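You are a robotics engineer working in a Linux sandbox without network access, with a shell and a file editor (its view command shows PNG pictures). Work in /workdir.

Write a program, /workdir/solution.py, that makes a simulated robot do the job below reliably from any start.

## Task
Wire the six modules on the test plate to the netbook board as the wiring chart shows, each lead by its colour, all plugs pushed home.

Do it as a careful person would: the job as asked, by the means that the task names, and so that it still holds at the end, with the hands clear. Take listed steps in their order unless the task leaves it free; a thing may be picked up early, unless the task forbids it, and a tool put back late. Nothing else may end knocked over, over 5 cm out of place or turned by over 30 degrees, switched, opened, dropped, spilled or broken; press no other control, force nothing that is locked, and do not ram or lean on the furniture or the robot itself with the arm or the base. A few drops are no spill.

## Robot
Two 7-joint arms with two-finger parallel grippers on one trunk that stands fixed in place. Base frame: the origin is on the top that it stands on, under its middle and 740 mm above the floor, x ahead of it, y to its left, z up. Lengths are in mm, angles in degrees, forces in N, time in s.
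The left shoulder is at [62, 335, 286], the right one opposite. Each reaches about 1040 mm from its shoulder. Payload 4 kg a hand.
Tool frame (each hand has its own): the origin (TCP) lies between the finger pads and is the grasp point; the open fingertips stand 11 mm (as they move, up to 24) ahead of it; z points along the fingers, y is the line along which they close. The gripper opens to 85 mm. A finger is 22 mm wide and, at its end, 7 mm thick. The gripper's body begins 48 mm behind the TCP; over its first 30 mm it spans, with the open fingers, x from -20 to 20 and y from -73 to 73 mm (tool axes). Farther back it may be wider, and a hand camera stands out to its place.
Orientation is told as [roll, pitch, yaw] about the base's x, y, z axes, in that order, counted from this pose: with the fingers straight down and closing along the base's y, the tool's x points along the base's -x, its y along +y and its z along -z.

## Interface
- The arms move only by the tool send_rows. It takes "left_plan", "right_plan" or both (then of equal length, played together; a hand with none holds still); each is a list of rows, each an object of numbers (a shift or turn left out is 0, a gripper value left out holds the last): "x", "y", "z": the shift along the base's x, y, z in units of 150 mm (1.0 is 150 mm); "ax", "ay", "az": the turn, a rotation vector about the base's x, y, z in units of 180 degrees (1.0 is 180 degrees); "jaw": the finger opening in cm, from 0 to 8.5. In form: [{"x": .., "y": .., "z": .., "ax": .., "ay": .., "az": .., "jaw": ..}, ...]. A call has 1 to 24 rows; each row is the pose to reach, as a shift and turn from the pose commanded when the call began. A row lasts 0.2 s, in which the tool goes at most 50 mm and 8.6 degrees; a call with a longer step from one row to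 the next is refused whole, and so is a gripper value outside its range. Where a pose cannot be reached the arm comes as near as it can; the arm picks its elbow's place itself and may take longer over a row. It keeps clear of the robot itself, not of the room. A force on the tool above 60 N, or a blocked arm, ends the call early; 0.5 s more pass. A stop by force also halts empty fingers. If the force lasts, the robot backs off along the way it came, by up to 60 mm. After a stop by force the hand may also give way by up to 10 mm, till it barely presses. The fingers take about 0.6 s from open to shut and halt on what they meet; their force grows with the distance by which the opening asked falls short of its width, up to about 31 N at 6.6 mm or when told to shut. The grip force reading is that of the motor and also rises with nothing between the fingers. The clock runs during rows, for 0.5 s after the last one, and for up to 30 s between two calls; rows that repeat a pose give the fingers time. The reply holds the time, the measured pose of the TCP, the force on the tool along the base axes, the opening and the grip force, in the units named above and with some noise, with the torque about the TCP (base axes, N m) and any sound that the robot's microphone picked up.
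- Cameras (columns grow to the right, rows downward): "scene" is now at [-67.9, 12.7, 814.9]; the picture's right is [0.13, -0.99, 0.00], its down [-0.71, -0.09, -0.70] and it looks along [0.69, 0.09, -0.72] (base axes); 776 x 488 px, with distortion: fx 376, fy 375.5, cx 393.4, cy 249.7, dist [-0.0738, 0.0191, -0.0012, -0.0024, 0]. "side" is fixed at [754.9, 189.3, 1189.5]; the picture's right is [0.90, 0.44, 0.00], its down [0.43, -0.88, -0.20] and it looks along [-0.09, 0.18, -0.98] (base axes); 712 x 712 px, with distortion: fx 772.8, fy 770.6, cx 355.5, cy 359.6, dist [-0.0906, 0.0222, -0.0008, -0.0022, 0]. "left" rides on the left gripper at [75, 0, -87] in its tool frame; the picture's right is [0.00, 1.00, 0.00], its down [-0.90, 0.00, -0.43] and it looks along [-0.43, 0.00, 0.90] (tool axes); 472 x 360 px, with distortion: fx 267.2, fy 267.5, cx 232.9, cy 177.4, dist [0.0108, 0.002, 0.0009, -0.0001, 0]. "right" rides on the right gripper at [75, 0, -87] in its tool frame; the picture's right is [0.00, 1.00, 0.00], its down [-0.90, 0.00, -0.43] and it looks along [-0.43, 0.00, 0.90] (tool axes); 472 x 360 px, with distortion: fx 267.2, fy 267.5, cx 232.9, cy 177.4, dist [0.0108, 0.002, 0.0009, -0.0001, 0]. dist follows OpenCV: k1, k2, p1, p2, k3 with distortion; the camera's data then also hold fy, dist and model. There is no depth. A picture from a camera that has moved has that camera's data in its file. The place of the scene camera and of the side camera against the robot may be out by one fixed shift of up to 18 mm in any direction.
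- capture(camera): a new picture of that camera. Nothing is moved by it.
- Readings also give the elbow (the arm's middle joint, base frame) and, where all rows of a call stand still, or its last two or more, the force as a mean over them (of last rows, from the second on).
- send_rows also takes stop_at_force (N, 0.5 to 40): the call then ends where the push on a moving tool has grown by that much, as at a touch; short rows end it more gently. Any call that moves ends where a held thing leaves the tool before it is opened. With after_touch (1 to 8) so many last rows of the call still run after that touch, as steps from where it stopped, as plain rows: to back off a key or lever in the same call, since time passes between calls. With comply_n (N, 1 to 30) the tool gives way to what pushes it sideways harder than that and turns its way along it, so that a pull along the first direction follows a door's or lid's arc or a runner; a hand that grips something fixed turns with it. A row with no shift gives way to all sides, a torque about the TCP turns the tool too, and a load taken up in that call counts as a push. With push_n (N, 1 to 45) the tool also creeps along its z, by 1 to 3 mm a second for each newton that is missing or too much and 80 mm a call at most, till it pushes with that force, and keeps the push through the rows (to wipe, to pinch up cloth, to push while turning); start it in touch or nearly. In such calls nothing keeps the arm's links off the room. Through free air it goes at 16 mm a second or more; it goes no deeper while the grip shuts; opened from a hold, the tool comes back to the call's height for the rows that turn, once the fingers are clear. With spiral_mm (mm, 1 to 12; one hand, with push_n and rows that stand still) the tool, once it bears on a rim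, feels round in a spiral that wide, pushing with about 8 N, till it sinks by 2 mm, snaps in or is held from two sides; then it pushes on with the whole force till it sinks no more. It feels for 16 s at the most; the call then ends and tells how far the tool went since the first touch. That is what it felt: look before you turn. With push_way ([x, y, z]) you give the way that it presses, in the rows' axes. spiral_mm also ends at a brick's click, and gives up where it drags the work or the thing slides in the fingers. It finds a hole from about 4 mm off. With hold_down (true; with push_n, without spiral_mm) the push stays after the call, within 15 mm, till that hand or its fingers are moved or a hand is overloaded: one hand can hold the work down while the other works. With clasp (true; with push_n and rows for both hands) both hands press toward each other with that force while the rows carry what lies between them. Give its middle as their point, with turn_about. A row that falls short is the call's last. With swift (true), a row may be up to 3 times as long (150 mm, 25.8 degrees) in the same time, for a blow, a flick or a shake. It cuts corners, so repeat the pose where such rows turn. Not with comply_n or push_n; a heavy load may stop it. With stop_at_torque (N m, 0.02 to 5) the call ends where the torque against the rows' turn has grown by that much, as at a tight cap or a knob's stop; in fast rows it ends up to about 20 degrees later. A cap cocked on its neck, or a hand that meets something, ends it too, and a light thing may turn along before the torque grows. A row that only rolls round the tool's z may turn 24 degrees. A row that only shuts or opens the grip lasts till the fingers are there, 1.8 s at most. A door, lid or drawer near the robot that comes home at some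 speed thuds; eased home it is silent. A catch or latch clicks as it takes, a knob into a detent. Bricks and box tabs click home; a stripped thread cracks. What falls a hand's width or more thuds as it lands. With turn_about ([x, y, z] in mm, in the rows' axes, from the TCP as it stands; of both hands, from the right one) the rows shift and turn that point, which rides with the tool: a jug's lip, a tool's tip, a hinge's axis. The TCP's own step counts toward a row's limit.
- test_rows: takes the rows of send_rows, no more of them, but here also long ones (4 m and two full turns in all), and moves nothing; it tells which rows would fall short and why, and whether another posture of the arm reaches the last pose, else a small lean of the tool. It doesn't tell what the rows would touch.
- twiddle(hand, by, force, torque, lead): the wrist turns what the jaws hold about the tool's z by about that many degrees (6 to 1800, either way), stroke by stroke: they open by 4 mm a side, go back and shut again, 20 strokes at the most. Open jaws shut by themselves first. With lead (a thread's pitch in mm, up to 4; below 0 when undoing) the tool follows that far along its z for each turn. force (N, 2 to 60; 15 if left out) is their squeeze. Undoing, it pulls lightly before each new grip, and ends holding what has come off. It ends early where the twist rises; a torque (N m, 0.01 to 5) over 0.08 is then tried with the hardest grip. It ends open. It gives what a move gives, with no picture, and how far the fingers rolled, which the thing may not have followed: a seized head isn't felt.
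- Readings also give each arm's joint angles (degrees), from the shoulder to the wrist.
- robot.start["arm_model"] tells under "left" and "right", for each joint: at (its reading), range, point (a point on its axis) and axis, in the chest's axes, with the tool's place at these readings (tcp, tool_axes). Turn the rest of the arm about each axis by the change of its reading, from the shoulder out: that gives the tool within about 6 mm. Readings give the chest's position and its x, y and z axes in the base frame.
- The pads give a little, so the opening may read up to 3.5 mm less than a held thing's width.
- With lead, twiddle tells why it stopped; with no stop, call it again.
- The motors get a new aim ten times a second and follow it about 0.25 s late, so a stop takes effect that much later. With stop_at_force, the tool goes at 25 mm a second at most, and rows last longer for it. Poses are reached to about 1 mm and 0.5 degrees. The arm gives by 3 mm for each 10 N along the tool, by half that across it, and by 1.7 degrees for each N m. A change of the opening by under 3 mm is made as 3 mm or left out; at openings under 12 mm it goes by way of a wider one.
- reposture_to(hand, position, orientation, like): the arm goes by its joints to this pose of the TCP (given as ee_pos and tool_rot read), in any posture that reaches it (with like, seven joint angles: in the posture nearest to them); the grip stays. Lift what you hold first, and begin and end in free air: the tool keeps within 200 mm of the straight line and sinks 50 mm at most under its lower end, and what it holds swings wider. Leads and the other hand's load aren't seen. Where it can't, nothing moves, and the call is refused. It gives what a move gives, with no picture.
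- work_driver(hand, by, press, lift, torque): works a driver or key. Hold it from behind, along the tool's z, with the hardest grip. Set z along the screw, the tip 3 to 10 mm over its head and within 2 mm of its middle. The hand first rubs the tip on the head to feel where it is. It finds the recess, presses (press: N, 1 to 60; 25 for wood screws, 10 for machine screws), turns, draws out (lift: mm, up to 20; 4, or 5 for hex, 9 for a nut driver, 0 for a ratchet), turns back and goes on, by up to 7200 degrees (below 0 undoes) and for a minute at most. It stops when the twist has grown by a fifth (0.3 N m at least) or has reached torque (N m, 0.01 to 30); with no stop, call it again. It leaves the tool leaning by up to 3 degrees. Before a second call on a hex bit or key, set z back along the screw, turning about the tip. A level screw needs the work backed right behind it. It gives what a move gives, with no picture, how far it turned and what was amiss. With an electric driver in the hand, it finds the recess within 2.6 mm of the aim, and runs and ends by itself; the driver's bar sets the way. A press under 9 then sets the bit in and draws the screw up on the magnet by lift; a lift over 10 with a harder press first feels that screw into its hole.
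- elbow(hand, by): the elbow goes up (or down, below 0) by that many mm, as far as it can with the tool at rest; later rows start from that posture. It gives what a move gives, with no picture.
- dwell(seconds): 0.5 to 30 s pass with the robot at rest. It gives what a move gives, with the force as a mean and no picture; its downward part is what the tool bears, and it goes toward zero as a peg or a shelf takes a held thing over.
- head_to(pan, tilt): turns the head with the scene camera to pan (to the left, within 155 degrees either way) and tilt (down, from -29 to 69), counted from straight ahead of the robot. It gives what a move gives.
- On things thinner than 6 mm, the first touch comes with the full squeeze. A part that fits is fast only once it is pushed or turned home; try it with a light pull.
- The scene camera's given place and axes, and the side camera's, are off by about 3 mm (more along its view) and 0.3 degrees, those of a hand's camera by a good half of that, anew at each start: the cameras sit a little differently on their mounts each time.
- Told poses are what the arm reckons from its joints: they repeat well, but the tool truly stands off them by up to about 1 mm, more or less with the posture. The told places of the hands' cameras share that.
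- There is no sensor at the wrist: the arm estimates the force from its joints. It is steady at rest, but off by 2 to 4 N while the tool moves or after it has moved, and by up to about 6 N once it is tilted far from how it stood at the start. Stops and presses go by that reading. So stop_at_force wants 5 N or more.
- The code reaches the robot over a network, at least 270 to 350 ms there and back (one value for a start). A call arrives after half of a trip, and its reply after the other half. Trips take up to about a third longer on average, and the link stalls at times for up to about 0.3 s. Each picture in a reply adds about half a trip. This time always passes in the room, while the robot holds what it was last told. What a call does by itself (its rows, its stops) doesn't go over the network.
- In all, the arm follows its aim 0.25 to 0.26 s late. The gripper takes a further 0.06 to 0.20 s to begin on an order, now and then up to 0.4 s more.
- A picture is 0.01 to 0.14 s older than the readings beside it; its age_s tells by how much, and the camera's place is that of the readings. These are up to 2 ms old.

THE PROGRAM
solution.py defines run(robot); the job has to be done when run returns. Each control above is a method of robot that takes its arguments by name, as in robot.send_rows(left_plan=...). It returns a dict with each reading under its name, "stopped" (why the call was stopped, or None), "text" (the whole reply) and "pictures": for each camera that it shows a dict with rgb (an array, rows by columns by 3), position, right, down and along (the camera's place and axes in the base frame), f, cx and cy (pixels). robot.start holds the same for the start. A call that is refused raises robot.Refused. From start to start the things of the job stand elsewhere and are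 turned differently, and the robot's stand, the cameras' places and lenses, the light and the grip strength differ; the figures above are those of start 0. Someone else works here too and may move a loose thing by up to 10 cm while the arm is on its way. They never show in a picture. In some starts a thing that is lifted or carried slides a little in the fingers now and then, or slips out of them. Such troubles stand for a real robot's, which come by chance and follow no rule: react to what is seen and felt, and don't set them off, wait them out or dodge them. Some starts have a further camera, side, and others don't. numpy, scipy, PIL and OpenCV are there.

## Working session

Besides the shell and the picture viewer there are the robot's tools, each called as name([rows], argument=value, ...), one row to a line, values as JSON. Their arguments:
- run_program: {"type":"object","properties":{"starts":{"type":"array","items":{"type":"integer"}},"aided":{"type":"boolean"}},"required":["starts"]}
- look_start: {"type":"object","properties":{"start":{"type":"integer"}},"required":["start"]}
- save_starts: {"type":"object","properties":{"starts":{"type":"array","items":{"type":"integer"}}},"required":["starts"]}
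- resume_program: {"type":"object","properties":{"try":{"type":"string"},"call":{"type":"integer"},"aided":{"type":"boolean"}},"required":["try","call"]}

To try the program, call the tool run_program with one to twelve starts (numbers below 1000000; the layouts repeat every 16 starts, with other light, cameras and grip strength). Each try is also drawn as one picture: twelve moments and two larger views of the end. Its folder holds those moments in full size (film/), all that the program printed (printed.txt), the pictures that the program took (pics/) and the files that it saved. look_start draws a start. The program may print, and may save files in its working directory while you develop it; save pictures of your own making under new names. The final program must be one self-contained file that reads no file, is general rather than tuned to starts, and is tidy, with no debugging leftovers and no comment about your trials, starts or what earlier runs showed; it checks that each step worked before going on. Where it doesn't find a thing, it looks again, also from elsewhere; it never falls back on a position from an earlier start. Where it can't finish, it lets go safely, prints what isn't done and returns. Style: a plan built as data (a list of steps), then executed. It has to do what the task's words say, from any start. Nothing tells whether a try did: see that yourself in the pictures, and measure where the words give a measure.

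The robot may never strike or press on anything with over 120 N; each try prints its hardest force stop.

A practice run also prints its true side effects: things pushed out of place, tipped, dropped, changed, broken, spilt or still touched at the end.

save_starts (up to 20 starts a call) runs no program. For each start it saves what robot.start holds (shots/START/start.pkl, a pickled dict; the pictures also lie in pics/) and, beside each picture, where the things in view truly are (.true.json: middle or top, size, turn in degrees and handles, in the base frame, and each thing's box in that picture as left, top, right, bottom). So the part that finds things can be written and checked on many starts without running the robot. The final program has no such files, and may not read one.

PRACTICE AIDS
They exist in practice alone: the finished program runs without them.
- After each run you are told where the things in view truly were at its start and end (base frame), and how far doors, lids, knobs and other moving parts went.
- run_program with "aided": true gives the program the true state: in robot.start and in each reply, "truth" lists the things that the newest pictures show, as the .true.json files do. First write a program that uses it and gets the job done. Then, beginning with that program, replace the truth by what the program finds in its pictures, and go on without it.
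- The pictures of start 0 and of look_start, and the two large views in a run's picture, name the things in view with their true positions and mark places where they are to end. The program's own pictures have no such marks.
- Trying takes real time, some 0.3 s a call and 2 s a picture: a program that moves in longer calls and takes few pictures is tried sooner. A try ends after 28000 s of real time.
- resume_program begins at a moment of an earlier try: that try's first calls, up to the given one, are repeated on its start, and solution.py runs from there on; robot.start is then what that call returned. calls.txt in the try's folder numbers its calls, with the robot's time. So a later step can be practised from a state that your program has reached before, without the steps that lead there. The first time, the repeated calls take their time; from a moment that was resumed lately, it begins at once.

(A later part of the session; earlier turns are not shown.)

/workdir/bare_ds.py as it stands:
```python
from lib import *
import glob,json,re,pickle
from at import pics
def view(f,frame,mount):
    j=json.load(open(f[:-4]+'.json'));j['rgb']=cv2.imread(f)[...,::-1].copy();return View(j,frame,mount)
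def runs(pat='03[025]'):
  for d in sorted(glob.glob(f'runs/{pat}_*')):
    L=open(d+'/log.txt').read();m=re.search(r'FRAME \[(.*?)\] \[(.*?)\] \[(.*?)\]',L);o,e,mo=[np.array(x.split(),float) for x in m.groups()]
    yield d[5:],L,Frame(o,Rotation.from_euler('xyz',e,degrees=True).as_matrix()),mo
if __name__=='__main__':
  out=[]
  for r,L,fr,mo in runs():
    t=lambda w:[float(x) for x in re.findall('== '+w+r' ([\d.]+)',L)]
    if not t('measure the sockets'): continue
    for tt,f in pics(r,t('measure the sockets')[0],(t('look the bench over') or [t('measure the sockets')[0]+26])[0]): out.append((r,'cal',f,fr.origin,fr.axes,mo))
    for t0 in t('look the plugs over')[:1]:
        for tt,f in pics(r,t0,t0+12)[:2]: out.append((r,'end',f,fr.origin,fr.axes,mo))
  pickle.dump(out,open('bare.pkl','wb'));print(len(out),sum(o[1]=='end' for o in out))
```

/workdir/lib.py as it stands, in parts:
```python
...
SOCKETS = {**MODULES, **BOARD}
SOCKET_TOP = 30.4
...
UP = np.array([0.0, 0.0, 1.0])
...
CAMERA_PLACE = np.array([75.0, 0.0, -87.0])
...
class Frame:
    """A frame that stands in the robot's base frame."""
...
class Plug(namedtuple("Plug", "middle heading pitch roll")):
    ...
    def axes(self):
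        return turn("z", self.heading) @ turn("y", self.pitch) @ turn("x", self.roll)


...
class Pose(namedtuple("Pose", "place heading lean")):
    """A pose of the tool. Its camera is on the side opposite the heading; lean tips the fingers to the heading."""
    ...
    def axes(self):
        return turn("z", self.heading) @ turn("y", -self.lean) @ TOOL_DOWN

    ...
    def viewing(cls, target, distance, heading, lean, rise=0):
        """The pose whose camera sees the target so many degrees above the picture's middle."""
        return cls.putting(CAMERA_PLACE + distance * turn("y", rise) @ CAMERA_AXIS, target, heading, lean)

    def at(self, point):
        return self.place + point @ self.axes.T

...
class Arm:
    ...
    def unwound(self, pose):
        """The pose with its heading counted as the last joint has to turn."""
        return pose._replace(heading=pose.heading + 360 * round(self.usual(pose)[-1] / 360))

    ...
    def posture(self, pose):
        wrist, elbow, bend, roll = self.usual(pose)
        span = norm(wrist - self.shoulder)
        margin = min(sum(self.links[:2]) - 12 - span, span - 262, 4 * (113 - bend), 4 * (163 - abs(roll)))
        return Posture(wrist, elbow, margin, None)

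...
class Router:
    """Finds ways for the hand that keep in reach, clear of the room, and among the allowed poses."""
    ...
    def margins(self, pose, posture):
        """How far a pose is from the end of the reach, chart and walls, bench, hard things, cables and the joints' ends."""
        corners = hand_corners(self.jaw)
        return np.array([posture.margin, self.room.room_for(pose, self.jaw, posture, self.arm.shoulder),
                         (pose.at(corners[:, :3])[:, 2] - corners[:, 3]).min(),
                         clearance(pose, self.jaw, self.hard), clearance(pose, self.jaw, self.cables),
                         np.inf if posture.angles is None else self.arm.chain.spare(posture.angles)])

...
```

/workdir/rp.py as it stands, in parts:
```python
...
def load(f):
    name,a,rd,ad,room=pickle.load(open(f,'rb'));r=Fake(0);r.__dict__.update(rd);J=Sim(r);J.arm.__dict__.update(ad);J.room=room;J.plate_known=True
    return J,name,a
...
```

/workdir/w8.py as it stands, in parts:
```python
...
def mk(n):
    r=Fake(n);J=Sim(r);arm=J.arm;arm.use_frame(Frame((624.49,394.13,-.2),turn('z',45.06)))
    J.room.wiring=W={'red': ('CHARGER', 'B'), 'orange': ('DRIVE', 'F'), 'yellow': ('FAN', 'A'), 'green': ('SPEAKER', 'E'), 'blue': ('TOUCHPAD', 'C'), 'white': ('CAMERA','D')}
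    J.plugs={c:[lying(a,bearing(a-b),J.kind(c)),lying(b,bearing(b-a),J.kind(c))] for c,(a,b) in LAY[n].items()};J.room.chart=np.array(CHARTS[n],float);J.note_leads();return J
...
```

```bash
cd /workdir && cat src/d_job.py src/f_run.py
```

```text
# ---------------------------------------------------------------- choosing how

Grip = namedtuple("Grip", "pose jaw slant middle width tip")    # middle, tip: the plug's, in the tool's frame
Entry = namedtuple("Entry", "socket heading")
Lay = namedtuple("Lay", "entry trail overshoot")
FINGER_LOW = 1.2                                                # how far the fingers stay off the bench
BEND_RADIUS = 15
SLANTS = (32, 38, 44, 50)                                       # of the fingers against a plug that is to go in
STEEP_SLANTS = (65, 90, 115)                                    # against one that is only to be laid elsewhere
DETOUR = 12                                                     # the cost of laying a lead elsewhere first
TRAIL_LENGTH = 196                                              # how far from its socket a trailed plug comes to lie
LAY_PATH = ((180, 182), (172, 155), (145, 110), (100, 75), (0, 52))     # the held tip: out from the socket, and up


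def plug_axis(slant):
    """A held plug's axis in the tool's frame; it slants from the fingers toward the camera."""
    return turn("y", slant) @ UP


def grip_for(plug, kind, slant, skew=0, play=14):
    """The grip that has the fingers' lower corners beside a plug, turned off its line by skew."""
    width = SHAPES[kind].thick if abs(plug.roll) > 45 else SHAPES[kind].wide
    square = Pose(None, plug.heading + 180, slant + plug.pitch - 90)
    corner = plug.middle + (9.5 - 22 * np.sin(np.radians(slant))) * plug.axes[:, 0]
    square = Pose.putting([-11, 0, 24], corner - UP * 6, *square[1:])
    corners = square.at(np.array([[-11, 0, 24], [11, 0, 24]]))
    square = square.shifted(UP * max(0, *(ground(corner) + FINGER_LOW - corner[2] for corner in corners)))
    middle = (plug.middle - square.place) @ square.axes
    return Grip(Pose.putting(middle, plug.middle, square.heading + skew, square.lean), width + play + abs(skew) / 2.5,
                slant, middle, width, middle + plug_axis(slant) * (BODY / 2 + SHAPES[kind].tip))


def cable_needed(socket, grip, pose):
    """How much cable it takes from a seated plug to the held one, with the bends at both ends."""
    back = -pose.axes @ plug_axis(grip.slant)
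    chord = pose.at(grip.middle) + back * (BODY / 2 + RELIEF) - mouth(socket) * [1, 1, 0] - UP * (SEATED + BODY / 2 + RELIEF)
    bends = np.arccos(np.array([UP, -back]) @ chord / norm(chord))
    return norm(chord) + BEND_RADIUS * (bends - np.sin(bends)).sum()


def lying(place, heading, kind):
    return Plug(place * [1, 1, 0] + UP * SHAPES[kind].thick / 2, heading, 0, 0)


def landing(lay):
    """How the free end comes to lie; where the hand is turned against the trail, the cable bows."""
    twist, socket = wrap(lay.trail - lay.entry.heading), lay.entry.socket
    place = mouth(socket) + way(lay.trail - twist / 4) * (TRAIL_LENGTH - abs(twist) / 3.5)
    return lying(place, lay.trail + 0.45 * twist, SOCKETS[socket].kind)


def plain_grip(kind, slant, play=14):
    """The grip on a plug that lies flat on the bench."""
    return grip_for(lying(np.array([2 * PLATE_HALF[0], 0, 0]), 0, kind), kind, slant, play=play)


def best(options):
    """The cheapest of some pairs of cost and choice; the choice is None if no cost is finite."""
    return min([(np.inf, None), *options], key=lambda option: option[0])


def cheapest(options, surcharge):
    """Like best, with a further cost for each choice that is worked out only where it can matter."""
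    found = np.inf, None
    for cost, choice in sorted(options, key=lambda option: option[0]):
        if cost < found[0] - 0.2:
            found = best([found, (cost + surcharge(choice), choice)])
    return found


def chosen(options):
    cost, choice = best(options)
    if cost == np.inf:
        raise Trouble("the hand has no room")
    return choice


class Planner:
    """Weighs grips, ways into a socket and places for the free end against the room as it is."""

    def __init__(self, arm, room, colour):
        self.arm, self.room, self.colour = arm, room, colour
        self.kind = SOCKETS[room.wiring[colour][0]].kind
        self.hard, self.cables, self.loose = room.hard(), room.cables(), room.loose(but=colour)

    def upright(self, grip, tip, heading):
        """The pose that has the held plug upright with its tip at a place."""
        return self.arm.unwound(Pose.putting(grip.tip, tip, heading, grip.slant))

    def cost(self, poses, jaw, hard):
        """Infinite for poses out of reach or in touch with something hard; else more, the tighter they are."""
        postures = [self.arm.posture(pose) for pose in poses]
        reach = min(posture.margin for posture in postures)
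        if reach < 5:
            return np.inf
        gap = min(min(clearance(pose, jaw, hard), self.room.room_for(pose, jaw, posture, self.arm.shoulder) - 5)
                  for pose, posture in zip(poses, postures))
        brush = max(10 - min(clearance(pose, jaw, self.cables) for pose in poses), 0)
        return np.inf if gap < 1 else max(25 - reach, 0) / 10 + max(8 - gap, 0) / 3 + brush / 10

    def grip(self, plug, slant, hard):
        options = []
        for skew in (0, 10, -10, 20, -20, 30, -30, 40, -40):
            for play in (14, 9, 6):
                grip = grip_for(plug, self.kind, slant, skew, play)
                grip = grip._replace(pose=self.arm.unwound(grip.pose))
                crowding = sum(max(1 - clearance(grip.pose, jaw, self.loose), 0) for jaw in (grip.jaw, grip.width))
                cost = self.cost([grip.pose, grip.pose.shifted(UP * 60)], grip.jaw, hard) + 2 * crowding
                options.append((cost + (skew / 14) ** 2 + (14 - play) ** 2 / 25, grip))
                if cost < 1 or self.arm.posture(grip.pose).margin < 5:
                    break
            if best(options)[0] < 0.5:
                break
        cost, grip = best(options)
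        return cost + self.room.ill_luck(plug.middle), grip

    def first(self, plug):
        """The best grip on a plug of a lead that lies loose, counting what can be done with it next."""
        grips = [(cost + (slant - SLANTS[0]) / 10, grip)
                 for slant in SLANTS + STEEP_SLANTS for cost, grip in [self.grip(plug, slant, self.hard)]]
        return cheapest(grips, lambda grip: min(self.lay(grip)[0], DETOUR))

    def aside(self, grip):
        """The path that lays a hanging lead out on the bare bench, with the held plug where it is easily gripped."""
        options = []
        for x, y, heading in product(range(-340, 341, 40), range(-140, 261, 40), range(0, 360, 30)):
            plug = lying(np.array([x, y, 0]), heading, self.kind)
            course = plug.middle - np.outer(np.arange(-20, 260, 20), way(heading))
            if not self.room.free(course).all():
                continue
            easy = grip_for(plug, self.kind, SLANTS[0])
            cost = self.cost([self.arm.unwound(easy.pose)], easy.jaw, self.hard) + self.room.ill_luck(plug.middle)
            cost += max(25 - self.room.gap_at(course[:4], self.colour), 0) / 2 + max(15 - self.room.gap_at(course, self.colour), 0) / 8
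            down = self.arm.unwound(Pose.putting(grip.middle, plug.middle + UP * 2, heading + 180, grip.slant - 90))
            path = [down.shifted(UP * up - back * way(heading)) for back, up in ((250, 275), (130, 140), (30, 15), (0, 0))]
            path[0] = path[0]._replace(lean=min(down.lean / 2, 0))
            if cost < np.inf:
                options.append((cost + self.cost(path, grip.width + 14, self.hard) + norm(plug.middle - self.arm.pose.place) / 300, path))
        return chosen(options)

    def entries(self, socket, grip, *beside):
        """The headings with which a held plug can go into a socket, beside plugs yet to come, with their costs."""
        return self.entries_for(socket, grip.slant, grip.width, tuple(grip.tip.round(1)), beside)

    @lru_cache
    def entries_for(self, socket, slant, width, tip, beside):
        headings = range(0, 360, 15)
        if self.kind == "flat":
            headings = (90, 270) if width == SHAPES["flat"].wide else (0, 180)
        hard = np.vstack([self.hard, *map(seated_plug, beside)])
        hard = hard[norm(hard[:, :2] - mouth(socket)[:2]) > 14]
        options = []
        for heading in headings:
            poses = [self.arm.unwound(Pose.putting(np.array(tip), mouth(socket) + UP * height, heading, slant))
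                     for height in (-SHAPES[self.kind].tip, 50)]
            options.append((self.cost(poses, width + 10, hard), Entry(socket, heading)))
        return [option for option in options if option[0] < np.inf]

    def second(self, plug, first, socket):
        """The best grip on a plug that trails from a first socket, together with the way into its own."""
        options, hard = [], np.vstack([self.hard, seated_plug(first)])
        for slant in SLANTS[1:] + SLANTS[:1]:
            slant_cost = max((slant - SLANTS[1]) / 20, (SLANTS[1] - slant) / 3)
            grip_cost, grip = self.grip(plug, slant, hard) if slant_cost < best(options)[0] else (np.inf, None)
            if grip_cost < np.inf:
                grip_cost += max(8 - clearance(grip.pose, grip.jaw, balls_at(trailing(first, plug.middle), 2)), 0) / 6
                grip_cost += max(35 - clearance(grip.pose.shifted(UP * 30), grip.jaw, self.room.wired()), 0) / 8
                cost, entry = cheapest(self.entries(socket, grip, first), lambda entry: abs(
                    self.upright(grip, mouth(socket), entry.heading).heading - grip.pose.heading) / 200)
                options.append((slant_cost + grip_cost + cost, (grip, entry)))
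        return best(options)

    def lay_path(self, grip, lay):
        foot = mouth(lay.entry.socket) * [1, 1, 0]
        return [self.upright(grip, foot + way(lay.trail) * (out - lay.overshoot) + UP * up, lay.entry.heading)
                for out, up in LAY_PATH]

    def trails(self, grip):
        """The ways to fill a first socket and trail the other end over the bench, with their costs."""
        tall = self.room.tall()
        for socket in self.room.wiring[self.colour]:
            for trail in range(0, 360, 5):
                crossing = max(25 - level_gap(tall, mouth(socket) + np.outer(np.arange(20, 150, 10), way(trail))), 0) / 4
                options = []
                for cost, entry in self.entries(socket, grip):
                    twist = abs(wrap(trail - entry.heading)) / (40 if self.kind == "flat" else 60)
                    space = self.space(landing(Lay(entry, trail, 0))) if twist <= 1 else 0
                    cost += crossing + twist ** 2 / 2 + max(22 - space, 0) / 4
                    options += [(cost + (overshoot == 0), Lay(entry, trail, overshoot)) for overshoot in (30, 0) if space > 2]
                yield cheapest(options, lambda lay: self.cost(self.lay_path(grip, lay)[::2], grip.width, self.hard))

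    def space(self, plug):
        return self.room.gap_at(plug.middle + np.outer(range(-26, 27, 13), way(plug.heading)), self.colour)

    @lru_cache(512)
    def picking_up(self, lay):
        """What it will cost to take up the trailed end and put it in, even if it strays a little."""
        plug, first = landing(lay), lay.entry.socket
        socket, = set(self.room.wiring[self.colour]) - {first}
        cost = self.second(plug, first, socket)[0]
        strays = [plug._replace(middle=plug.middle + side * way(plug.heading + 90)) for side in (10, -10) if cost < np.inf]
        return cost + sum(np.clip(self.second(stray, first, socket)[0] - cost, 0, 6) for stray in strays) / 3

    def lay(self, grip):
        """Which socket to fill first, and where to trail the other end."""
        return cheapest(self.trails(grip) if grip.slant in SLANTS else [], self.picking_up)


# ---------------------------------------------------------------- the plan

Step = namedtuple("Step", "words action tries arguments ready", defaults=((), lambda job: True))
ROUNDS = 4

PREPARATION = [
    Step("find the plate", Job.find_plate, 1 + len(HEAD_PANS)),
    Step("read the chart", Job.read_chart, len(CHART_VIEWS)),
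    Step("measure the sockets", Job.calibrate, 4),
    Step("look the bench over", Job.survey_bench, 3),
]
INSPECTION = Step("look the plugs over", Job.inspect, 3)


def wiring_plan(job):
    """Flat plugs leave the hand the least choice, so they go first, in the easiest order; then the rest, front to back."""
    def strain(order):
        return sum(effort(colour, frozenset(order[:index])) ** 2 for index, colour in enumerate(order))

    effort = lru_cache(job.effort)
    colours = sorted(job.room.wiring, key=lambda colour: [SOCKETS[name].y for name in reversed(job.room.wiring[colour])])
    flat = min(permutations(colour for colour in colours if job.kind(colour) == "flat"), key=strain)
    return [Step(f"wire the {colour} lead", Job.wire, 8, (colour,), Job.has_room)
            for colour in [*flat, *(colour for colour in colours if colour not in flat)]]


def carry_out(job, step):
    """Carries a step out, and lets go and tries again where it fails; gives whether it is done."""
    job.room.failures.clear()
    for job.attempt in range(step.tries):
        try:
            step.action(job, *step.arguments)
            return True
        except (Trouble, job.robot.Refused) as trouble:
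            print(f"Trying to {step.words}: {trouble}")
            job.recover()
            if job.arm.popped:
                break
    return False


def execute(job, plan):
    """Carries a plan out, unless a plug is heard coming out; a step that is not ready lets later ones go first."""
    waiting = list(plan)
    while waiting and not job.arm.popped:
        step = next((step for step in waiting if step.ready(job, *step.arguments)), waiting[0])
        waiting.remove(step)
        carry_out(job, step)


def run(robot):
    job = Job(robot)
    for step in PREPARATION:
        if not carry_out(job, step):
            print(f"Not done: could not {step.words}; nothing is wired.")
            return
    for _ in range(ROUNDS):
        execute(job, wiring_plan(job))
        carry_out(job, INSPECTION)
        if job.room.seated == set(SOCKETS):
            break
    job.recover()
    for colour, pair in job.room.wiring.items():
        for socket in set(pair) - job.room.seated:
            print(f"Not done: the {colour} lead is not in {socket}.")
```

```bash
cd /workdir && cat src/b_see.py; cat w12.py; cat dev.py e4.py
```

```text
# ---------------------------------------------------------------- seeing

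class View:
    """A white-balanced picture with its camera's pose in a given frame."""

    def __init__(self, picture, frame, mount=np.zeros(6), on_hand=True):
        self.picture, self.on_hand = picture, on_hand
        rgb = picture["rgb"].astype(np.float32) + 2
        burnt = np.clip((rgb - 247) / 7, 0, 1)
        lit = rgb[burnt.max(-1) == 0][::5]
        lit = lit[lit.sum(1) >= np.median(lit.sum(1))]
        rgb /= np.median(lit / lit.mean(1, keepdims=True), 0)
        rgb += burnt * (rgb.max(-1, keepdims=True) - rgb)
        rgb[..., 0] += 0.3 * burnt[..., 0] * (rgb[..., 0] - rgb[..., 2])       # burnt-out orange would pass for yellow
        self.rgb = rgb
        self.focal = np.array([picture["f"], picture.get("fy", picture["f"])])
        self.centre = np.array([picture["cx"], picture["cy"]])
        self.dist = np.array(picture.get("dist", np.zeros(5)), float)
        self.settle(frame, mount)

    def settle(self, frame, mount):
        """Sets the camera's pose; mount is its shift and turn against the told pose."""
        told = np.array([self.picture[key] for key in ("right", "down", "along")], float).T
        told = Rotation.from_matrix(told).as_matrix()
        self.place, self.axes = frame.inside(
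            self.picture["position"] + told @ mount[:3],
            told @ Rotation.from_rotvec(mount[3:], degrees=True).as_matrix())

    def rays(self, points):
        local = (np.asarray(points, float) - self.place) @ self.axes
        return local[..., :2] / np.maximum(local[..., 2:], 1)

    def project(self, points):
        x, y = np.moveaxis(np.clip(self.rays(points), -1.5, 1.5), -1, 0)
        k1, k2, p1, p2, k3 = self.dist
        r2 = x * x + y * y
        radial = 1 + r2 * (k1 + r2 * (k2 + r2 * k3))
        bent = [x * radial + 2 * p1 * x * y + p2 * (r2 + 2 * x * x),
                y * radial + 2 * p2 * x * y + p1 * (r2 + 2 * y * y)]
        return np.stack(bent, -1) * self.focal + self.centre

    def shows(self, points):
        """Which points lie in the picture and clear of the open fingers."""
        pixels, rays = self.project(points), self.rays(points)
        shown = ((pixels > 2) & (pixels < np.array(self.rgb.shape[1::-1]) - 3)).all(-1)
        if self.on_hand:
            shown &= (rays[..., 1] < 0.12) | ((abs(rays[..., 0]) < 0.3) & (rays[..., 1] < 0.6))
        return shown

    def sample(self, points):
        pixels = self.project(points).astype(np.float32)
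        return cv2.remap(self.rgb, pixels[..., 0], pixels[..., 1], cv2.INTER_LINEAR,
                         borderMode=cv2.BORDER_REPLICATE)


def level_grid(middle, half, step, height):
    """Points of a level patch; rows run along y and columns along x."""
    xs, ys = (m + np.arange(-round(h / step), round(h / step) + 1) * step
              for m, h in zip(middle, np.broadcast_to(half, 2)))
    x, y = np.meshgrid(xs, ys)
    return np.stack([x, y, np.full(x.shape, float(height))], -1)


def hue_share(rgb, colour):
    """How far each pixel is of a lead's hue, from 0 to 1."""
    hue, saturation, _ = np.moveaxis(cv2.cvtColor(np.maximum(rgb, 1), cv2.COLOR_RGB2HSV), -1, 0)
    tolerance, full = (22, 0.45) if colour in ("green", "blue") else (12, 0.6)
    near = np.clip((tolerance - abs(wrap(hue - HUES[colour]))) / 4 + 0.5, 0, 1)
    return (near * np.clip((saturation - 0.08) / (full - 0.08), 0, 1)).astype(np.float32)


def greyness(rgb):
    return np.clip((rgb.min(-1) / np.maximum(rgb.max(-1), 1) - 0.8) / 0.1, 0, 1)


def colour_share(rgb, colour, faintest=0.14):
    """How much of each pixel of a patch at 1 mm a pixel is a lead; white is what outshines the grey round it."""
    light = cv2.GaussianBlur(rgb.mean(-1), (0, 0), 0.7)
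    levels = np.clip(light, 20, 255).astype(np.uint8)
    brightest = cv2.dilate(cv2.medianBlur(levels, 49), np.ones((49, 49)))
    ground = cv2.medianBlur(np.where(levels < 0.55 * brightest, brightest, levels), 49)
    if colour == "white":
        strength, least = cv2.dilate(np.maximum(light / ground - 1.02, 0) * greyness(rgb), disc(3)), faintest
    else:
        strength, least = np.ptp(rgb, axis=-1) / ground * np.minimum(3 * hue_share(rgb, colour), 1), 0.35
    strongest = cv2.dilate(cv2.blur(strength, (3, 3)), np.ones((17, 17)))
    return np.minimum(strength / np.maximum(0.85 * strongest, least), 1).astype(np.float32)


def find_board(view, middle, half):
    """The plate's frame in the view's, roughly, from the green board and the copper block on it."""
    def outline(heading):
        x, y, _ = np.moveaxis(abs(level_grid((0, 0), 136, 4, 0) @ turn("z", heading)), -1, 0)
        inner = (x < 48) & (y < 83)
        border = (x < 75) & (y < 110) & ~inner
        return (inner / inner.sum() - border / border.sum()).astype(np.float32)

    grid = level_grid(middle, half, 4, 14)
    rgb, shown = view.sample(grid), view.shows(grid)
    green = hue_share(rgb, "green") * shown * (rgb.mean(-1) < 0.75 * np.median(rgb.mean(-1)[shown]))
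    scores = ((cv2.filter2D(green.astype(np.float32), -1, outline(heading)), heading) for heading in range(0, 180, 3))
    score, heading = max(scores, key=lambda pair: pair[0].max())
    if score.max() < 0.2:
        raise Trouble("the board is not seen")
    place = grid.reshape(-1, 3)[score.argmax()] * [1, 1, 0]
    copper = [hue_share(view.sample(level_grid(place + 30 * way(heading + side), 12, 2, 20)), "orange").mean()
              for side in (90, -90)]
    return place, turn("z", heading + (180 if copper[1] > copper[0] else 0))


def find_rim(view, name, place, slack):
    """Where the bright rim of a socket's mouth is on the level of place, or None."""
    step, kind = 0.25, SOCKETS[name].kind
    x, y, _ = np.moveaxis(level_grid((0, 0), 9, step, 0), -1, 0)
    if kind == "flat":
        off = np.maximum(abs(x) - 6.9, abs(y) - 3.1)
    else:
        off = np.hypot(x, y) - (3.6 if kind == "barrel" else 2.6)
    grid = level_grid(place, 9 + slack, step, place[2])
    if not view.shows(grid[::8, ::8]).all():
        return None
    match = cv2.matchTemplate(view.sample(grid).mean(-1), np.exp(-off ** 2 / 0.7).astype(np.float32),
                              cv2.TM_CCOEFF_NORMED)
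    _, best, _, (col, row) = cv2.minMaxLoc(match)
    if best < 0.55 or min(col, row) == 0 or max(col, row) == len(match) - 1:
        return None
    peak = [index + 0.5 * (a - c) / (a - 2 * b + c) - len(match) // 2
            for index, (a, b, c) in ((col, match[row, col - 1:col + 2]), (row, match[row - 1:row + 2, col]))]
    return place + np.append(peak, 0) * step


def is_bare(view, name):
    """Whether a socket shows the dark top behind its mouth, which a plug would hide; None if the view cannot tell."""
    x, y, z = view.place - mouth(name)
    strip = level_grid(mouth(name)[:2] - 7 * np.array([x / 2 / np.hypot(x, y), np.sign(y)]), (3, 1.5), 0.5, SOCKET_TOP)
    if abs(y) < 0.25 * z or np.hypot(x, y) > 0.9 * z or not view.shows(strip).all():
        return None
    top, plate = view.sample(strip), np.median(view.sample(level_grid((0, 0), (150, 100), 5, PLATE_TOP)).mean(-1))
    return np.median(top.mean(-1)) < 0.72 * plate and np.median(np.ptp(top, axis=-1) / (top.mean(-1) + 15)) < 0.14


def register(views, frame):
    """Fits the plate's frame and the hand camera's mount to the sockets seen in the views."""
    def unpack(x):
        return frame.moved(x[:3], Rotation.from_rotvec(x[3:6], degrees=True).as_matrix()), x[6:]

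    def misfit(x):
        for view in views:
            view.settle(*unpack(x))
        errors = [view.project(mouth(name)) - pixel for view, name, pixel in seen]
        return np.concatenate(errors + [x[3:5] * 3, x[6:9] * 0.1, x[9:]])

    x = np.zeros(12)
    for slack in (9, 4, 2):
        seen = [(view, name, view.project(rim)) for view in views for name in SOCKETS
                for rim in [find_rim(view, name, mouth(name), slack)] if rim is not None]
        if len(seen) < 4 * len(views):
            raise Trouble("the sockets are not seen")
        x = least_squares(misfit, x, loss="cauchy", f_scale=slack / 4).x
        error = np.median(abs(misfit(x)[:2 * len(seen)]))
    if error > 0.6:
        raise Trouble("the sockets do not fit the plate")
    return unpack(x)


def chart_points(chart, across, up):
    """Points on the chart, which is given by the middle of its lower edge and its heading."""
    x, y, heading = chart
    slope = way(heading + 90) * np.cos(np.radians(CHART_LEAN)) + UP * np.sin(np.radians(CHART_LEAN))
    return np.array([x, y, 0]) + np.multiply.outer(across, way(heading)) + np.multiply.outer(up, slope)


def read_chart(view):
    """Where the chart stands and the wiring that it shows: {colour: (module, board socket)}."""
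    drawn = np.array([socket[:2] for socket in SOCKETS.values()]) * CHART_SCALE + [0, CHART_MIDDLE]

    def around(radius):
        ring = np.array([way(angle)[:2] for angle in range(0, 360, 10)])
        return drawn[:, None] + radius * ring / abs(ring).max(1, keepdims=True)

    def darkness(chart, blur):
        inner, outer = (chart_points(chart, *np.moveaxis(around(r), -1, 0)) for r in (10, 17 + 4 * blur))
        inner, outer = (view.project(points).astype(np.float32) for points in (inner, outer))
        inner, outer = (cv2.remap(light[blur], p[..., 0], p[..., 1], cv2.INTER_LINEAR,
                                  borderMode=cv2.BORDER_REPLICATE).mean(1) for p in (inner, outer))
        return (outer - inner) / (outer + inner)

    light = {blur: cv2.GaussianBlur(view.rgb.max(-1), (0, 0), blur) for blur in (1, 4)}
    guesses = product(range(-180, 181, 12), range(150, 381, 12), range(-24, 25, 8))
    chart = np.array(max(guesses, key=lambda guess: darkness(guess, 4).mean()), float)
    for blur, step in ((4, 5), (4, 3), (1, 2), (1, 1), (1, 0.5)):
        guesses = chart + np.array(list(product(range(-2, 3), repeat=3))) * [step, step, step / 2]
        chart = max(guesses, key=lambda guess: darkness(guess, blur).mean())
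    if np.sort(darkness(chart, 1))[1] < 0.25:
        raise Trouble("the chart is not seen")

    rings = np.stack([view.sample(chart_points(chart, *np.moveaxis(around(r), -1, 0))) for r in (17, 20)])
    paper = np.median(rings.max(-1), axis=(0, 2))[:, None]
    shares = {colour: np.min([hue_share(ring, colour) for ring in rings], 0) for colour in HUES}
    shares["green"] *= (rings.max(-1) < 0.9 * paper).all(0)
    shares["white"] = np.min(np.clip(rings.min(-1) / paper - 0.9, 0, 0.2) * 5 * greyness(rings), 0)
    score = {(name, colour): np.sort(share[index])[-2:].mean()
             for colour, share in shares.items() for index, name in enumerate(SOCKETS)}
    modules, board = (max(permutations(group), key=lambda order: sum(map(score.get, zip(order, COLOURS))))
                      for group in (MODULES, BOARD))
    if any(SOCKETS[a].kind != SOCKETS[b].kind for a, b in zip(modules, board)):
        raise Trouble("the chart is not legible")
    return chart, dict(zip(COLOURS, zip(modules, board)))


def disc(diameter):
    return cv2.getStructuringElement(cv2.MORPH_ELLIPSE, (diameter, diameter))


def anywhere(points):
    return np.ones(points.shape[:-1], bool)


def spot_plugs(views, colour, kind, middle, half, heights, allowed):
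    """The plugs of a colour that the views agree on, roughly, the clearest first."""
    def mean_share(place, heading, along, across):
        points = place + np.array([(x, y, 0) for x in along for y in across]) @ turn("z", heading).T
        cells = (points - grid[0, 0]).astype(np.float32)[None]
        return cv2.remap(share, cells[..., 0], cells[..., 1], cv2.INTER_LINEAR).mean()

    found = []
    for height in heights:
        grid = level_grid(middle, half, 1, height)
        shown = np.array([view.shows(grid) for view in views])
        shares = np.array([colour_share(view.sample(grid), colour) for view in views])
        share = (np.where(shown, shares, 1).min(0) * shown.any(0) * allowed(grid)).astype(np.float32)
        thick = cv2.morphologyEx((share > 0.5).astype(np.uint8), cv2.MORPH_CLOSE, disc(3 if colour == "white" else 5))
        count, labels, stats, _ = cv2.connectedComponentsWithStats(cv2.morphologyEx(thick, cv2.MORPH_OPEN, disc(9)))
        for label in range(1, count):
            if not 110 < stats[label, cv2.CC_STAT_AREA] < 900:
                continue
            points = grid[labels == label]
            place = points.mean(0)
            spread, axes = np.linalg.eigh(np.cov(points[:, :2].T))
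            width, length = np.sqrt(12 * spread)
            cable = {heading: max(mean_share(place, heading, range(-28, -15), [y]) for y in range(-4, 5))
                     - mean_share(place, heading, range(24, 31), range(-2, 3))
                     for heading in (bearing(axes[:, 1]), bearing(-axes[:, 1]))}
            heading = max(cable, key=cable.get)
            on_edge = kind == "flat" and width < 13.5
            wanted = SHAPES[kind].thick if on_edge else SHAPES[kind].wide
            score = cable[heading] - abs(length - BODY - 2) / 20 - abs(width - wanted - 1) / 10
            if score > 0.1:
                found.append((score, Plug(place, heading, 0, 90 * on_edge)))
    plugs = []
    for _, plug in sorted(found, key=lambda pair: -pair[0]):
        if all(norm((plug.middle - other.middle)[:2]) > 20 for other in plugs):
            plugs.append(plug)
    return plugs


def plug_parts(kind, roll):
    """The corners of a plug's body, upper face, strain relief and tip, in the plug's own axes."""
    wide, thick, tip, bevel = SHAPES[kind]
    section = [(a * (wide / 2 - bevel * k), b * (thick / 2 - bevel * (1 - k)))
               for a, b, k in product((-1, 1), (-1, 1), (0, 1))]
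    body = np.array([(end * BODY / 2, y, z) for end in (-1, 1) for y, z in section])
    face = body[np.argsort(body @ turn("x", 90 * round(roll / 90))[2])[-4:]]
    rim = np.array([way(angle)[:2] for angle in range(0, 360, 45)])
    relief = [(x, *(radius * point)) for x, radius in ((-BODY / 2, 3.2), (-BODY / 2 - RELIEF, 2.2)) for point in rim]
    metal = rim * (2.3 if kind == "barrel" else 1.6)
    if kind == "flat":
        metal = list(product((-6, 6), (-2.2, 2.2)))
    return body, face, np.array(relief), np.array([(BODY / 2 + x, *point) for x in (0, tip) for point in metal])


def outside_of(corners, pixels):
    """How far pixels lie outside the convex outline of some corners; negative inside."""
    hull = corners[cv2.convexHull(corners.astype(np.float32), returnPoints=False)[:, 0]]
    normals = (np.roll(hull, -1, 0) - hull) @ np.array([[0, -1], [1, 0]])
    normals /= np.maximum(norm(normals), 1e-6)[:, None]
    return (pixels @ normals.T - (hull * normals).sum(1)).max(1)


def fit_plug(views, colour, kind, guess, firmness=(0, 0.02, 0.02)):
    """Fits a shaded model of a plug to the views; firmness holds its height, pitch and roll to the guess.

    Returns the plug and the share of the pictures' contrast that the model leaves unexplained."""
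    parts = plug_parts(kind, guess.roll)

    def distances(view, x, pixels):
        plug = Plug(x[:3], *x[3:])
        corners = view.project(plug.middle + np.vstack(parts) @ plug.axes.T)
        return [outside_of(part, pixels) for part in np.split(corners, np.cumsum([len(p) for p in parts[:-1]]))]

    def evidence(view, x, band):
        reach = int(30 * view.focal[0] / norm(view.place - x[:3]))
        cols, rows = (np.arange(max(int(m) - reach, 0), min(int(m) + reach, size))
                      for m, size in zip(view.project(x[:3]), view.rgb.shape[1::-1]))
        if min(len(cols), len(rows)) < reach:
            raise Trouble("the plug is at the edge of the picture")
        rgb = view.rgb[np.ix_(rows, cols)]
        pixels = np.stack(np.meshgrid(cols, rows), -1).reshape(-1, 2)
        light = rgb.mean(-1, keepdims=True)
        strange = light[..., 0] < 0.35 * np.median(light)
        if colour != "white":
            strange &= hue_share(rgb, colour) < 0.5
        for other in set(HUES) - {colour}:
            strange |= cv2.dilate(hue_share(rgb, other), np.ones((3, 3))) > 0.4
        usable = (distances(view, x, pixels)[0] < band) & ~strange.ravel()
        if usable.sum() < 100:
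            raise Trouble("the plug is hidden")
        values = (rgb - 0.7 * light * (colour != "white")).reshape(-1, 3)[usable]
        return pixels[usable], values / values.std(0).max()

    def misfit(x):
        errors = []
        for view, (pixels, values) in zip(views, shown):
            offs = distances(view, x, pixels)
            body, face, relief, tip = (0.5 - 0.5 * np.tanh(off / soft) for off in offs)
            layers = [np.exp(-np.maximum(offs[0], 0) / 4), relief, tip, np.ones(len(pixels))]
            layers = np.array([body, face] + [layer * (1 - body) for layer in layers]).T
            shades = np.linalg.solve(layers.T @ layers + 1e-3 * np.eye(6), layers.T @ values)
            errors.append((layers @ shades - values).ravel())
        return np.concatenate(errors + [(x - start)[[2, 4, 5]] * firmness * 10])

    x = start = np.array([*guess.middle, guess.heading, guess.pitch, guess.roll], float)
    for band, soft in ((8, 2.5), (6, 1.5), (5, 1.2)):
        shown = [evidence(view, x, band) for view in views]
        for _ in range(6):
            errors = misfit(x)
            slopes = np.array([misfit(x + 0.2 * unit) - errors for unit in np.eye(6)]).T / 0.2
            weights = 1 / (1 + (errors / 0.6) ** 2)
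            weights[-3:] = 1
            normal = slopes.T @ (slopes * weights[:, None]) + 0.02 * np.eye(6)
            x = x - np.clip(1.3 * np.linalg.solve(normal, slopes.T @ (errors * weights)), -3, 3)
    return Plug(x[:3], *x[3:]), (misfit(x)[:-3] ** 2).sum() / sum(v.var(0).sum() * len(v) for _, v in shown)
from w8 import *
import json,glob
from bare_ds import view
pic=json.load(open(glob.glob('runs/035_start303/pics/571_left.json')[0]));pic['rgb']=np.full((360,472,3),100,np.uint8)
import lib,importlib
src=open('lib.py').read();ns={};exec(src,ns)
for n in (10,12,5):
  J=mk(n);J.room.seated=set(SOCKETS);V=[]
  for y,lean in INSPECTION_VIEWS:
    p=J.arm.unwound(Pose.viewing(UP*SOCKET_TOP+[0,y,0],270,270,lean,12));v=ns['View'](pic,Frame());v.place=p.at(CAMERA_PLACE);v.axes=p.axes@np.array([[0,1,0],[-.902,0,-.431],[-.431,0,.902]]).T;V.append(v)
    print(n,p.place.round(),v.place.round(),Router(J.arm,J.room,85).margins(p,J.arm.posture(p)).round())
print({s:''.join('-' if ns['is_bare'](v,s) is None else 'x' for v in V) for s in SOCKETS})


# ---------------- dev hooks
import pickle
VERB=[1];np.set_printoptions(suppress=True)
_go=Arm.go
def go(self,*a,**k):
    try: _go(self,*a,**k)
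    finally:
        r=self.reply;p=self.actual;el=self.frame.inside(r['left_elbow'],np.eye(3))[0]
        ex=[l for l in r['text'].split('\n') if not l.startswith(('left_','right_','clock','chest','head ','left joints','right joints'))]
        odd=[l for l in ex if l.strip() and 'snap' not in l]
        (VERB[0] or odd) and print(f"t={r['clock']} {p.place.round(1)} h{p.heading:.0f} l{p.lean:.0f} e{(p.place-self.pose.place).round(1)} f{self.force.round(0)} g{self.gap} q567{np.round(r['left_joint angles'][4:]).astype(int)} sw{self.chain.swing(self.angles):.0f}",r['stopped'] or '',*ex)
Arm.go=go
def note(self,tag,col,grip,cam='left'):
    print('   at',tag,self.arm.reply['clock'],'gap',self.arm.gap)
    if 'truth' not in self.robot.start: return
    try: d=self.robot.capture(camera=cam)
    except self.robot.Refused: return
    place,axes=self.arm.frame.inside(*self.arm.told())
    for t in d.get('truth',[]):
        if t['name']==col+' plug':
            c=(self.arm.frame.inside(t['centre'],np.eye(3))[0]-place)@axes
            e=(c-grip.middle)@turn('y',grip.slant)-UP*SHAPES[self.kind(col)].tip/2
            if norm(e)<30: print('   NOTE',tag,e.round(1),'tilt',t['tilt'],'yaw',round(t['yaw']-45))
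Job.note=note
def setup(robot):
    J=Job(robot);J.find_plate();J.read_chart();print(J.room.chart,J.room.wiring);J.calibrate()
    print('FRAME',J.arm.frame.origin.round(2),Rotation.from_matrix(J.arm.frame.axes).as_euler('xyz',degrees=True).round(2),J.arm.mount.round(2))
    return J
_tidy=Arm.tidy
def tidy(self,**k):
    a=self.reply;_tidy(self,**k);b=self.reply
    if a is not b and VERB[0]: print('TIDY',a['clock'],b['clock'],np.round(a['left_joint angles']),np.round(b['left_joint angles']),np.round(self.told()[0]-self.aim[0],1))
Arm.tidy=tidy
def quick(robot):
    J=Job(robot);arm=J.arm;arm.use_frame(Frame((624.49,394.13,-.2),turn('z',45.06)));arm.mount=np.array([-0.63,0.21,0.72,-0.26,0.02,0])
    J.room.chart=np.array([-13,207,1.25]);J.room.wiring={'red': ('CHARGER', 'B'), 'orange': ('DRIVE', 'F'), 'yellow': ('FAN', 'A'), 'green': ('SPEAKER', 'E'), 'blue': ('TOUCHPAD', 'C'), 'white': ('CAMERA','D')}
    arm.go(arm.pose.shifted(UP * max(320 - arm.pose.place[2], 0)));arm.go(arm.unwound(Pose(np.array([-30, 20, 320]), 270, -10)));J.recentre()
    return J
def truth(J,col,S,tag,cam='side'):
    d=J.robot.capture(camera=cam);o=[]
    for t in d.get('truth',[]):
        if t['name']==col+' plug':
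            c=J.arm.frame.inside(t['centre'],np.eye(3))[0]
            o.append((c[2],f"{c.round()} r{norm((c-S)[:2]):.0f} b{bearing(c-S)%360:.0f} yaw{t['yaw']-45:.0f} tilt{t['tilt']}"))
    print(tag,d.get('taken'),min(o)[1] if o else None)
def resumed(robot,frame=((624.42,394.02,-.31),45.02),mount=(-0.22,0.02,0.99,-0.27,-0.07,0.02),chart=(-13,207,1.25)):
    if 'arm_model' not in robot.start: robot.start['arm_model']=MODEL;robot.start['chest position']=CHEST
    J=Job(robot);arm=J.arm;arm.use_frame(Frame(frame[0],turn('z',frame[1])));arm.mount=np.array(mount);arm.jaw=min(85,arm.gap) if robot.start['left_grasp_force']<10 else 0
    J.room.chart=np.array(chart);J.room.wiring={'red': ('CHARGER', 'B'), 'orange': ('DRIVE', 'F'), 'yellow': ('FAN', 'A'), 'green': ('SPEAKER', 'E'), 'blue': ('TOUCHPAD', 'C'), 'white': ('CAMERA','D')}
    return J
MODEL={'left': {'at': [-31.05, 22.71, 11.12, 82.15, -4.42, 75.54, -137.55], 'range': [[-175.0, 175.0], [-126.0, 126.0], [-175.0, 175.0], [2.0, 145.0], [-175.0, 175.0], [-117.0, 117.0], [-175.0, 175.0]], 'point': [[60.0, 330.0, -128.3], [57.2, 334.6, 0.0], [123.5, 382.0, 194.1], [197.3, 419.1, 387.7], [350.5, 550.5, 335.3], [426.3, 619.6, 308.8], [426.5, 619.5, 141.4]], 'axis': [[0.0, 0.0, -1.0], [-0.5158, 0.8567, 0.0], [0.3308, 0.1992, 0.9225], [-0.6586, 0.7488, 0.0745], [0.7147, 0.6534, -0.2493], [-0.6748, 0.738, -0.0002], [0.0004, 0.0001, -1.0]], 'slides': [False, False, False, False, False, False, False], 'tcp': [426.6, 619.5, -0.7], 'tool_axes': [[-1.0, 0.0003, -0.0004], [0.0003, 1.0, 0.0001], [0.0004, 0.0001, -1.0]]}, 'right': {'at': [-29.7, 26.95, -42.91, 91.34, 19.24, 69.3, 162.94], 'range': [[-175.0, 175.0], [-126.0, 126.0], [-175.0, 175.0], [2.0, 145.0], [-175.0, 175.0], [-117.0, 117.0], [-175.0, 175.0]], 'point': [[60.0, -330.0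, -128.3], [57.3, -334.7, 0.0], [137.0, -387.4, 187.6], [218.8, -428.7, 377.1], [404.3, -365.8, 305.5], [499.0, -336.7, 268.2], [499.1, -336.5, 100.7]], 'axis': [[0.0, 0.0, 1.0], [0.4954, 0.8686, 0.0], [-0.3936, 0.2245, -0.8914], [-0.1643, 0.9369, 0.3085], [-0.895, -0.2731, 0.3527], [-0.2918, 0.9565, 0.0003], [-0.0006, -0.0005, 1.0]], 'slides': [False, False, False, False, False, False, False], 'tcp': [499.1, -336.4, -41.3], 'tool_axes': [[-1.0, 0.0016, -0.0006], [0.0016, 1.0, 0.0005], [0.0006, 0.0005, -1.0]]}}
CHEST=[-0.4, 0.4, 285.9]
import sys,traceback
real_run=run
_execute=carry_out
def carry_out(job,step):
    print('==',step.words,job.arm.reply['clock']);ok=_execute(job,step);JOB[0]=job
    if step.action is Job.calibrate: J=job;print(J.room.chart);print('FRAME',J.arm.frame.origin.round(2),Rotation.from_matrix(J.arm.frame.axes).as_euler('xyz',degrees=True).round(2),J.arm.mount.round(2))
    return ok
JOB=[None];TROUBLES=[]
_recover=Job.recover
def recover(self):
    e=sys.exc_info()[1]
    if e: TROUBLES.append(f"{self.arm.reply['clock']:.0f}:{str(e)[:40]}");print('TROUBLE',self.arm.reply['clock'],' < '.join(x.name for x in traceback.extract_tb(e.__traceback__)[::-1][:6]),self.arm.pose.place.round(),round(self.arm.pose.heading),round(self.arm.pose.lean),'gap',self.arm.gap)
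    if e:
        a=self.arm;pickle.dump(dict(reply={k:v for k,v in a.reply.items() if k!='pictures'},aim=a.aim,pose=tuple(a.pose),frame=(a.frame.origin,a.frame.axes),jaw=a.jaw,mount=a.mount,room=self.room.__dict__,move=MOVE[:],model=self.robot.start['arm_model'],chest=self.robot.start['chest position']),open(f"trouble_{a.reply['clock']:.0f}.pkl",'wb'))
    _recover(self)
Job.recover=recover
MOVE=[];_move=Job.move
def move(self,target,choices,*a,**k):
    MOVE[:]=[tuple(target),[[tuple(p) for p in c] for c in choices]];_move(self,target,choices,*a,**k)
Job.move=move
def run(robot):
    out=sys.stdout;sys.stdout=open('log.txt','w',buffering=1)
    try: main(robot);res='END '+(str(len(JOB[0].room.seated)) if JOB[0] else '')+' '+' | '.join(TROUBLES)
    except Exception as e:
        traceback.print_exc(file=sys.stdout);res=repr(e)+' '+' < '.join(x.name for x in traceback.extract_tb(e.__traceback__)[::-1][:5])
    sys.stdout=out;print(res[:300])
def main(robot):
    VERB[0]=0;real_run(robot)
```

```bash
cd /workdir && cat ed.py w8.py && cat > w12.py <<'E'
from w8 import *
import json,glob,sys
pic=json.load(open(glob.glob('runs/035_start303/pics/571_left.json')[0]));pic['rgb']=np.full((360,472,3),100,np.uint8)
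src=open('lib.py').read();ns={};exec(src,ns)
J=mk(10);J.room.seated=set(SOCKETS)
def tv(y,h,lean,d=270,x=0):
    p=J.arm.unwound(Pose.viewing(UP*SOCKET_TOP+[x,y,0],d,h,lean,12));v=ns['View'](pic,Frame());v.place=p.at(CAMERA_PLACE);v.axes=p.axes@np.array([[0,1,0],[-.902,0,-.431],[-.431,0,.902]]).T
    print((y,h,lean),p.place.round(),v.place.round(),Router(J.arm,J.room,85).margins(p,J.arm.posture(p)).round()[:5],' '.join(s[:3] for s in SOCKETS if ns['is_bare'](v,s) is not None))
for a in ((15,270,15),(0,270,-2),(0,270,5),(0,270,-12),(-15,90,15),(0,90,5),(0,90,-2),(0,90,-10),(-20,90,10),(-30,90,5)): tv(*a)
E
python3 w12.py; cat bare2.py | head -40
```

```text
def sub(f,a,b):
    s=open('src/'+f).read();assert s.count(a)==1,(f,s.count(a),a);open('src/'+f,'w').write(s.replace(a,b))
def cut(f,a,b,new):
    s=open('src/'+f).read();assert s.count(a)==1,a;i=s.index(a);j=s.index(b,i) if b else len(s);open('src/'+f,'w').write(s[:i]+new+s[j:])
from sim import *
def mk(n):
    r=Fake(n);J=Sim(r);arm=J.arm;arm.use_frame(Frame((624.49,394.13,-.2),turn('z',45.06)))
    J.room.wiring=W={'red': ('CHARGER', 'B'), 'orange': ('DRIVE', 'F'), 'yellow': ('FAN', 'A'), 'green': ('SPEAKER', 'E'), 'blue': ('TOUCHPAD', 'C'), 'white': ('CAMERA','D')}
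    J.plugs={c:[lying(a,bearing(a-b),J.kind(c)),lying(b,bearing(b-a),J.kind(c))] for c,(a,b) in LAY[n].items()};J.room.chart=np.array(CHARTS[n],float);J.note_leads();return J
if __name__=='__main__':
  for n,done,c in ((12,[],'orange'),(12,['blue','white'],'orange'),(12,['blue'],'white'),(10,['blue'],'white'),(4,['orange','blue'],'white')):
    J=mk(n);W=J.room.wiring
    J.room.seated={s for d in done for s in W[d]};[J.room.lying.pop(d) for d in done]
    P=J.planner(c);g=plain_grip('flat',32);print('==',n,done,c)
    for s in W[c]: print('  entries',s,{sl:[(e.heading,round(float(x),1)) for x,e in P.entries(s,plain_grip('flat',sl))] for sl in SLANTS})
    R=sorted([(x+P.picking_up(l),x,l) for x,l in P.trails(g) if x<9],key=lambda t:t[0])[:4]
    for t,x,l in R:
        pl=landing(l);s,=set(W[c])-{l.entry.socket};x2,ch=P.second(pl,l.entry.socket,s)
        print('  ',l.entry,l.trail,round(t,1),'lay',round(x,1),'second',round(x2,1),ch and (ch[0].slant,round(wrap(ch[0].pose.heading-pl.heading-180)),ch[0].jaw,ch[1].heading),pl.middle.round())
(15, 270, 15) [  0.  49. 203.] [  0. 144. 268.] [182.  75. 190.  50.  50.] CAM FAN SPE DRI A B C D E F
(0, 270, -2) [ -0. -18. 205.] [  0.  54. 295.] [ 94.  67. 194.  50.  50.] TOU CHA E F
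(0, 270, 5) [  0.   4. 206.] [  0.  86. 286.] [128.  71. 194.  50.  50.] SPE DRI TOU CHA C D E F
(0, 270, -12) [ -0. -48. 200.] [  0.   7. 300.] [ 43.  60. 187.  50.  50.] TOU CHA
(-15, 90, 15) [ -0. -49. 203.] [  -0. -144.  268.] [ 31.  59. 190.  50.  50.] SPE DRI TOU CHA A B C D E F
(0, 90, 5) [ -0.  -4. 206.] [ -0. -86. 286.] [ 93.  67. 194.  50.  50.] CAM FAN SPE DRI A B C D
(0, 90, -2) [  0.  18. 205.] [ -0. -54. 295.] [127.  70. 194.  50.  50.] CAM FAN A B
(0, 90, -10) [  0.  42. 201.] [ -0. -17. 300.] [165.  73. 189.  50.  50.] CAM FAN A B
(-20, 90, 10) [ -0. -39. 205.] [  -0. -128.  278.] [ 54.  62. 193.  50.  50.] SPE DRI A B C D E F
(-30, 90, 5) [ -0. -34. 206.] [  -0. -116.  286.] [ 74.  65. 194.  50.  50.] SPE DRI A B C D
from bare_ds import *
W={'red': ('CHARGER', 'B'), 'orange': ('DRIVE', 'F'), 'yellow': ('FAN', 'A'), 'green': ('SPEAKER', 'E'), 'blue': ('TOUCHPAD', 'C'), 'white': ('CAMERA','D')}
COL={s:c for c,p in W.items() for s in p}
def feat(view,name):
    sight=view.place-mouth(name)
    far=-way(bearing(sight))
    band=mouth(name)+np.array([a*far+b*way(bearing(sight)+90) for a in np.arange(5.5,8.6,.5) for b in np.arange(-3,3.1,.5)])
    if SOCKETS[name].kind=='flat': band=mouth(name)+np.array([(b+7*far[0]*.5,a*np.sign(far[1]),0) for a in np.arange(5.5,8.6,.5) for b in np.arange(-3,3.1,.5)])
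    top=view.sample(band[None])[0]
    plate=np.median(view.sample(level_grid((0,0),(150,100),5,8)).mean(-1))
    return view.shows(band).all(),np.degrees(np.arctan2(norm(sight[:2]),sight[2])),np.degrees(np.arctan2(abs(sight[1]),sight[2])),np.median(top.mean(-1))/plate,np.median(np.ptp(top,axis=-1)/(top.mean(-1)+15))
R=[]
for r,k,f,o,a,mo in pickle.load(open('bare.pkl','rb')):
    v=view(f,Frame(o,a),mo)
    for n in SOCKETS: R.append((r,k,f[-12:-9],n,*feat(v,n),is_bare(v,n)))
pickle.dump(R,open('/tmp/R.pkl','wb'))
```

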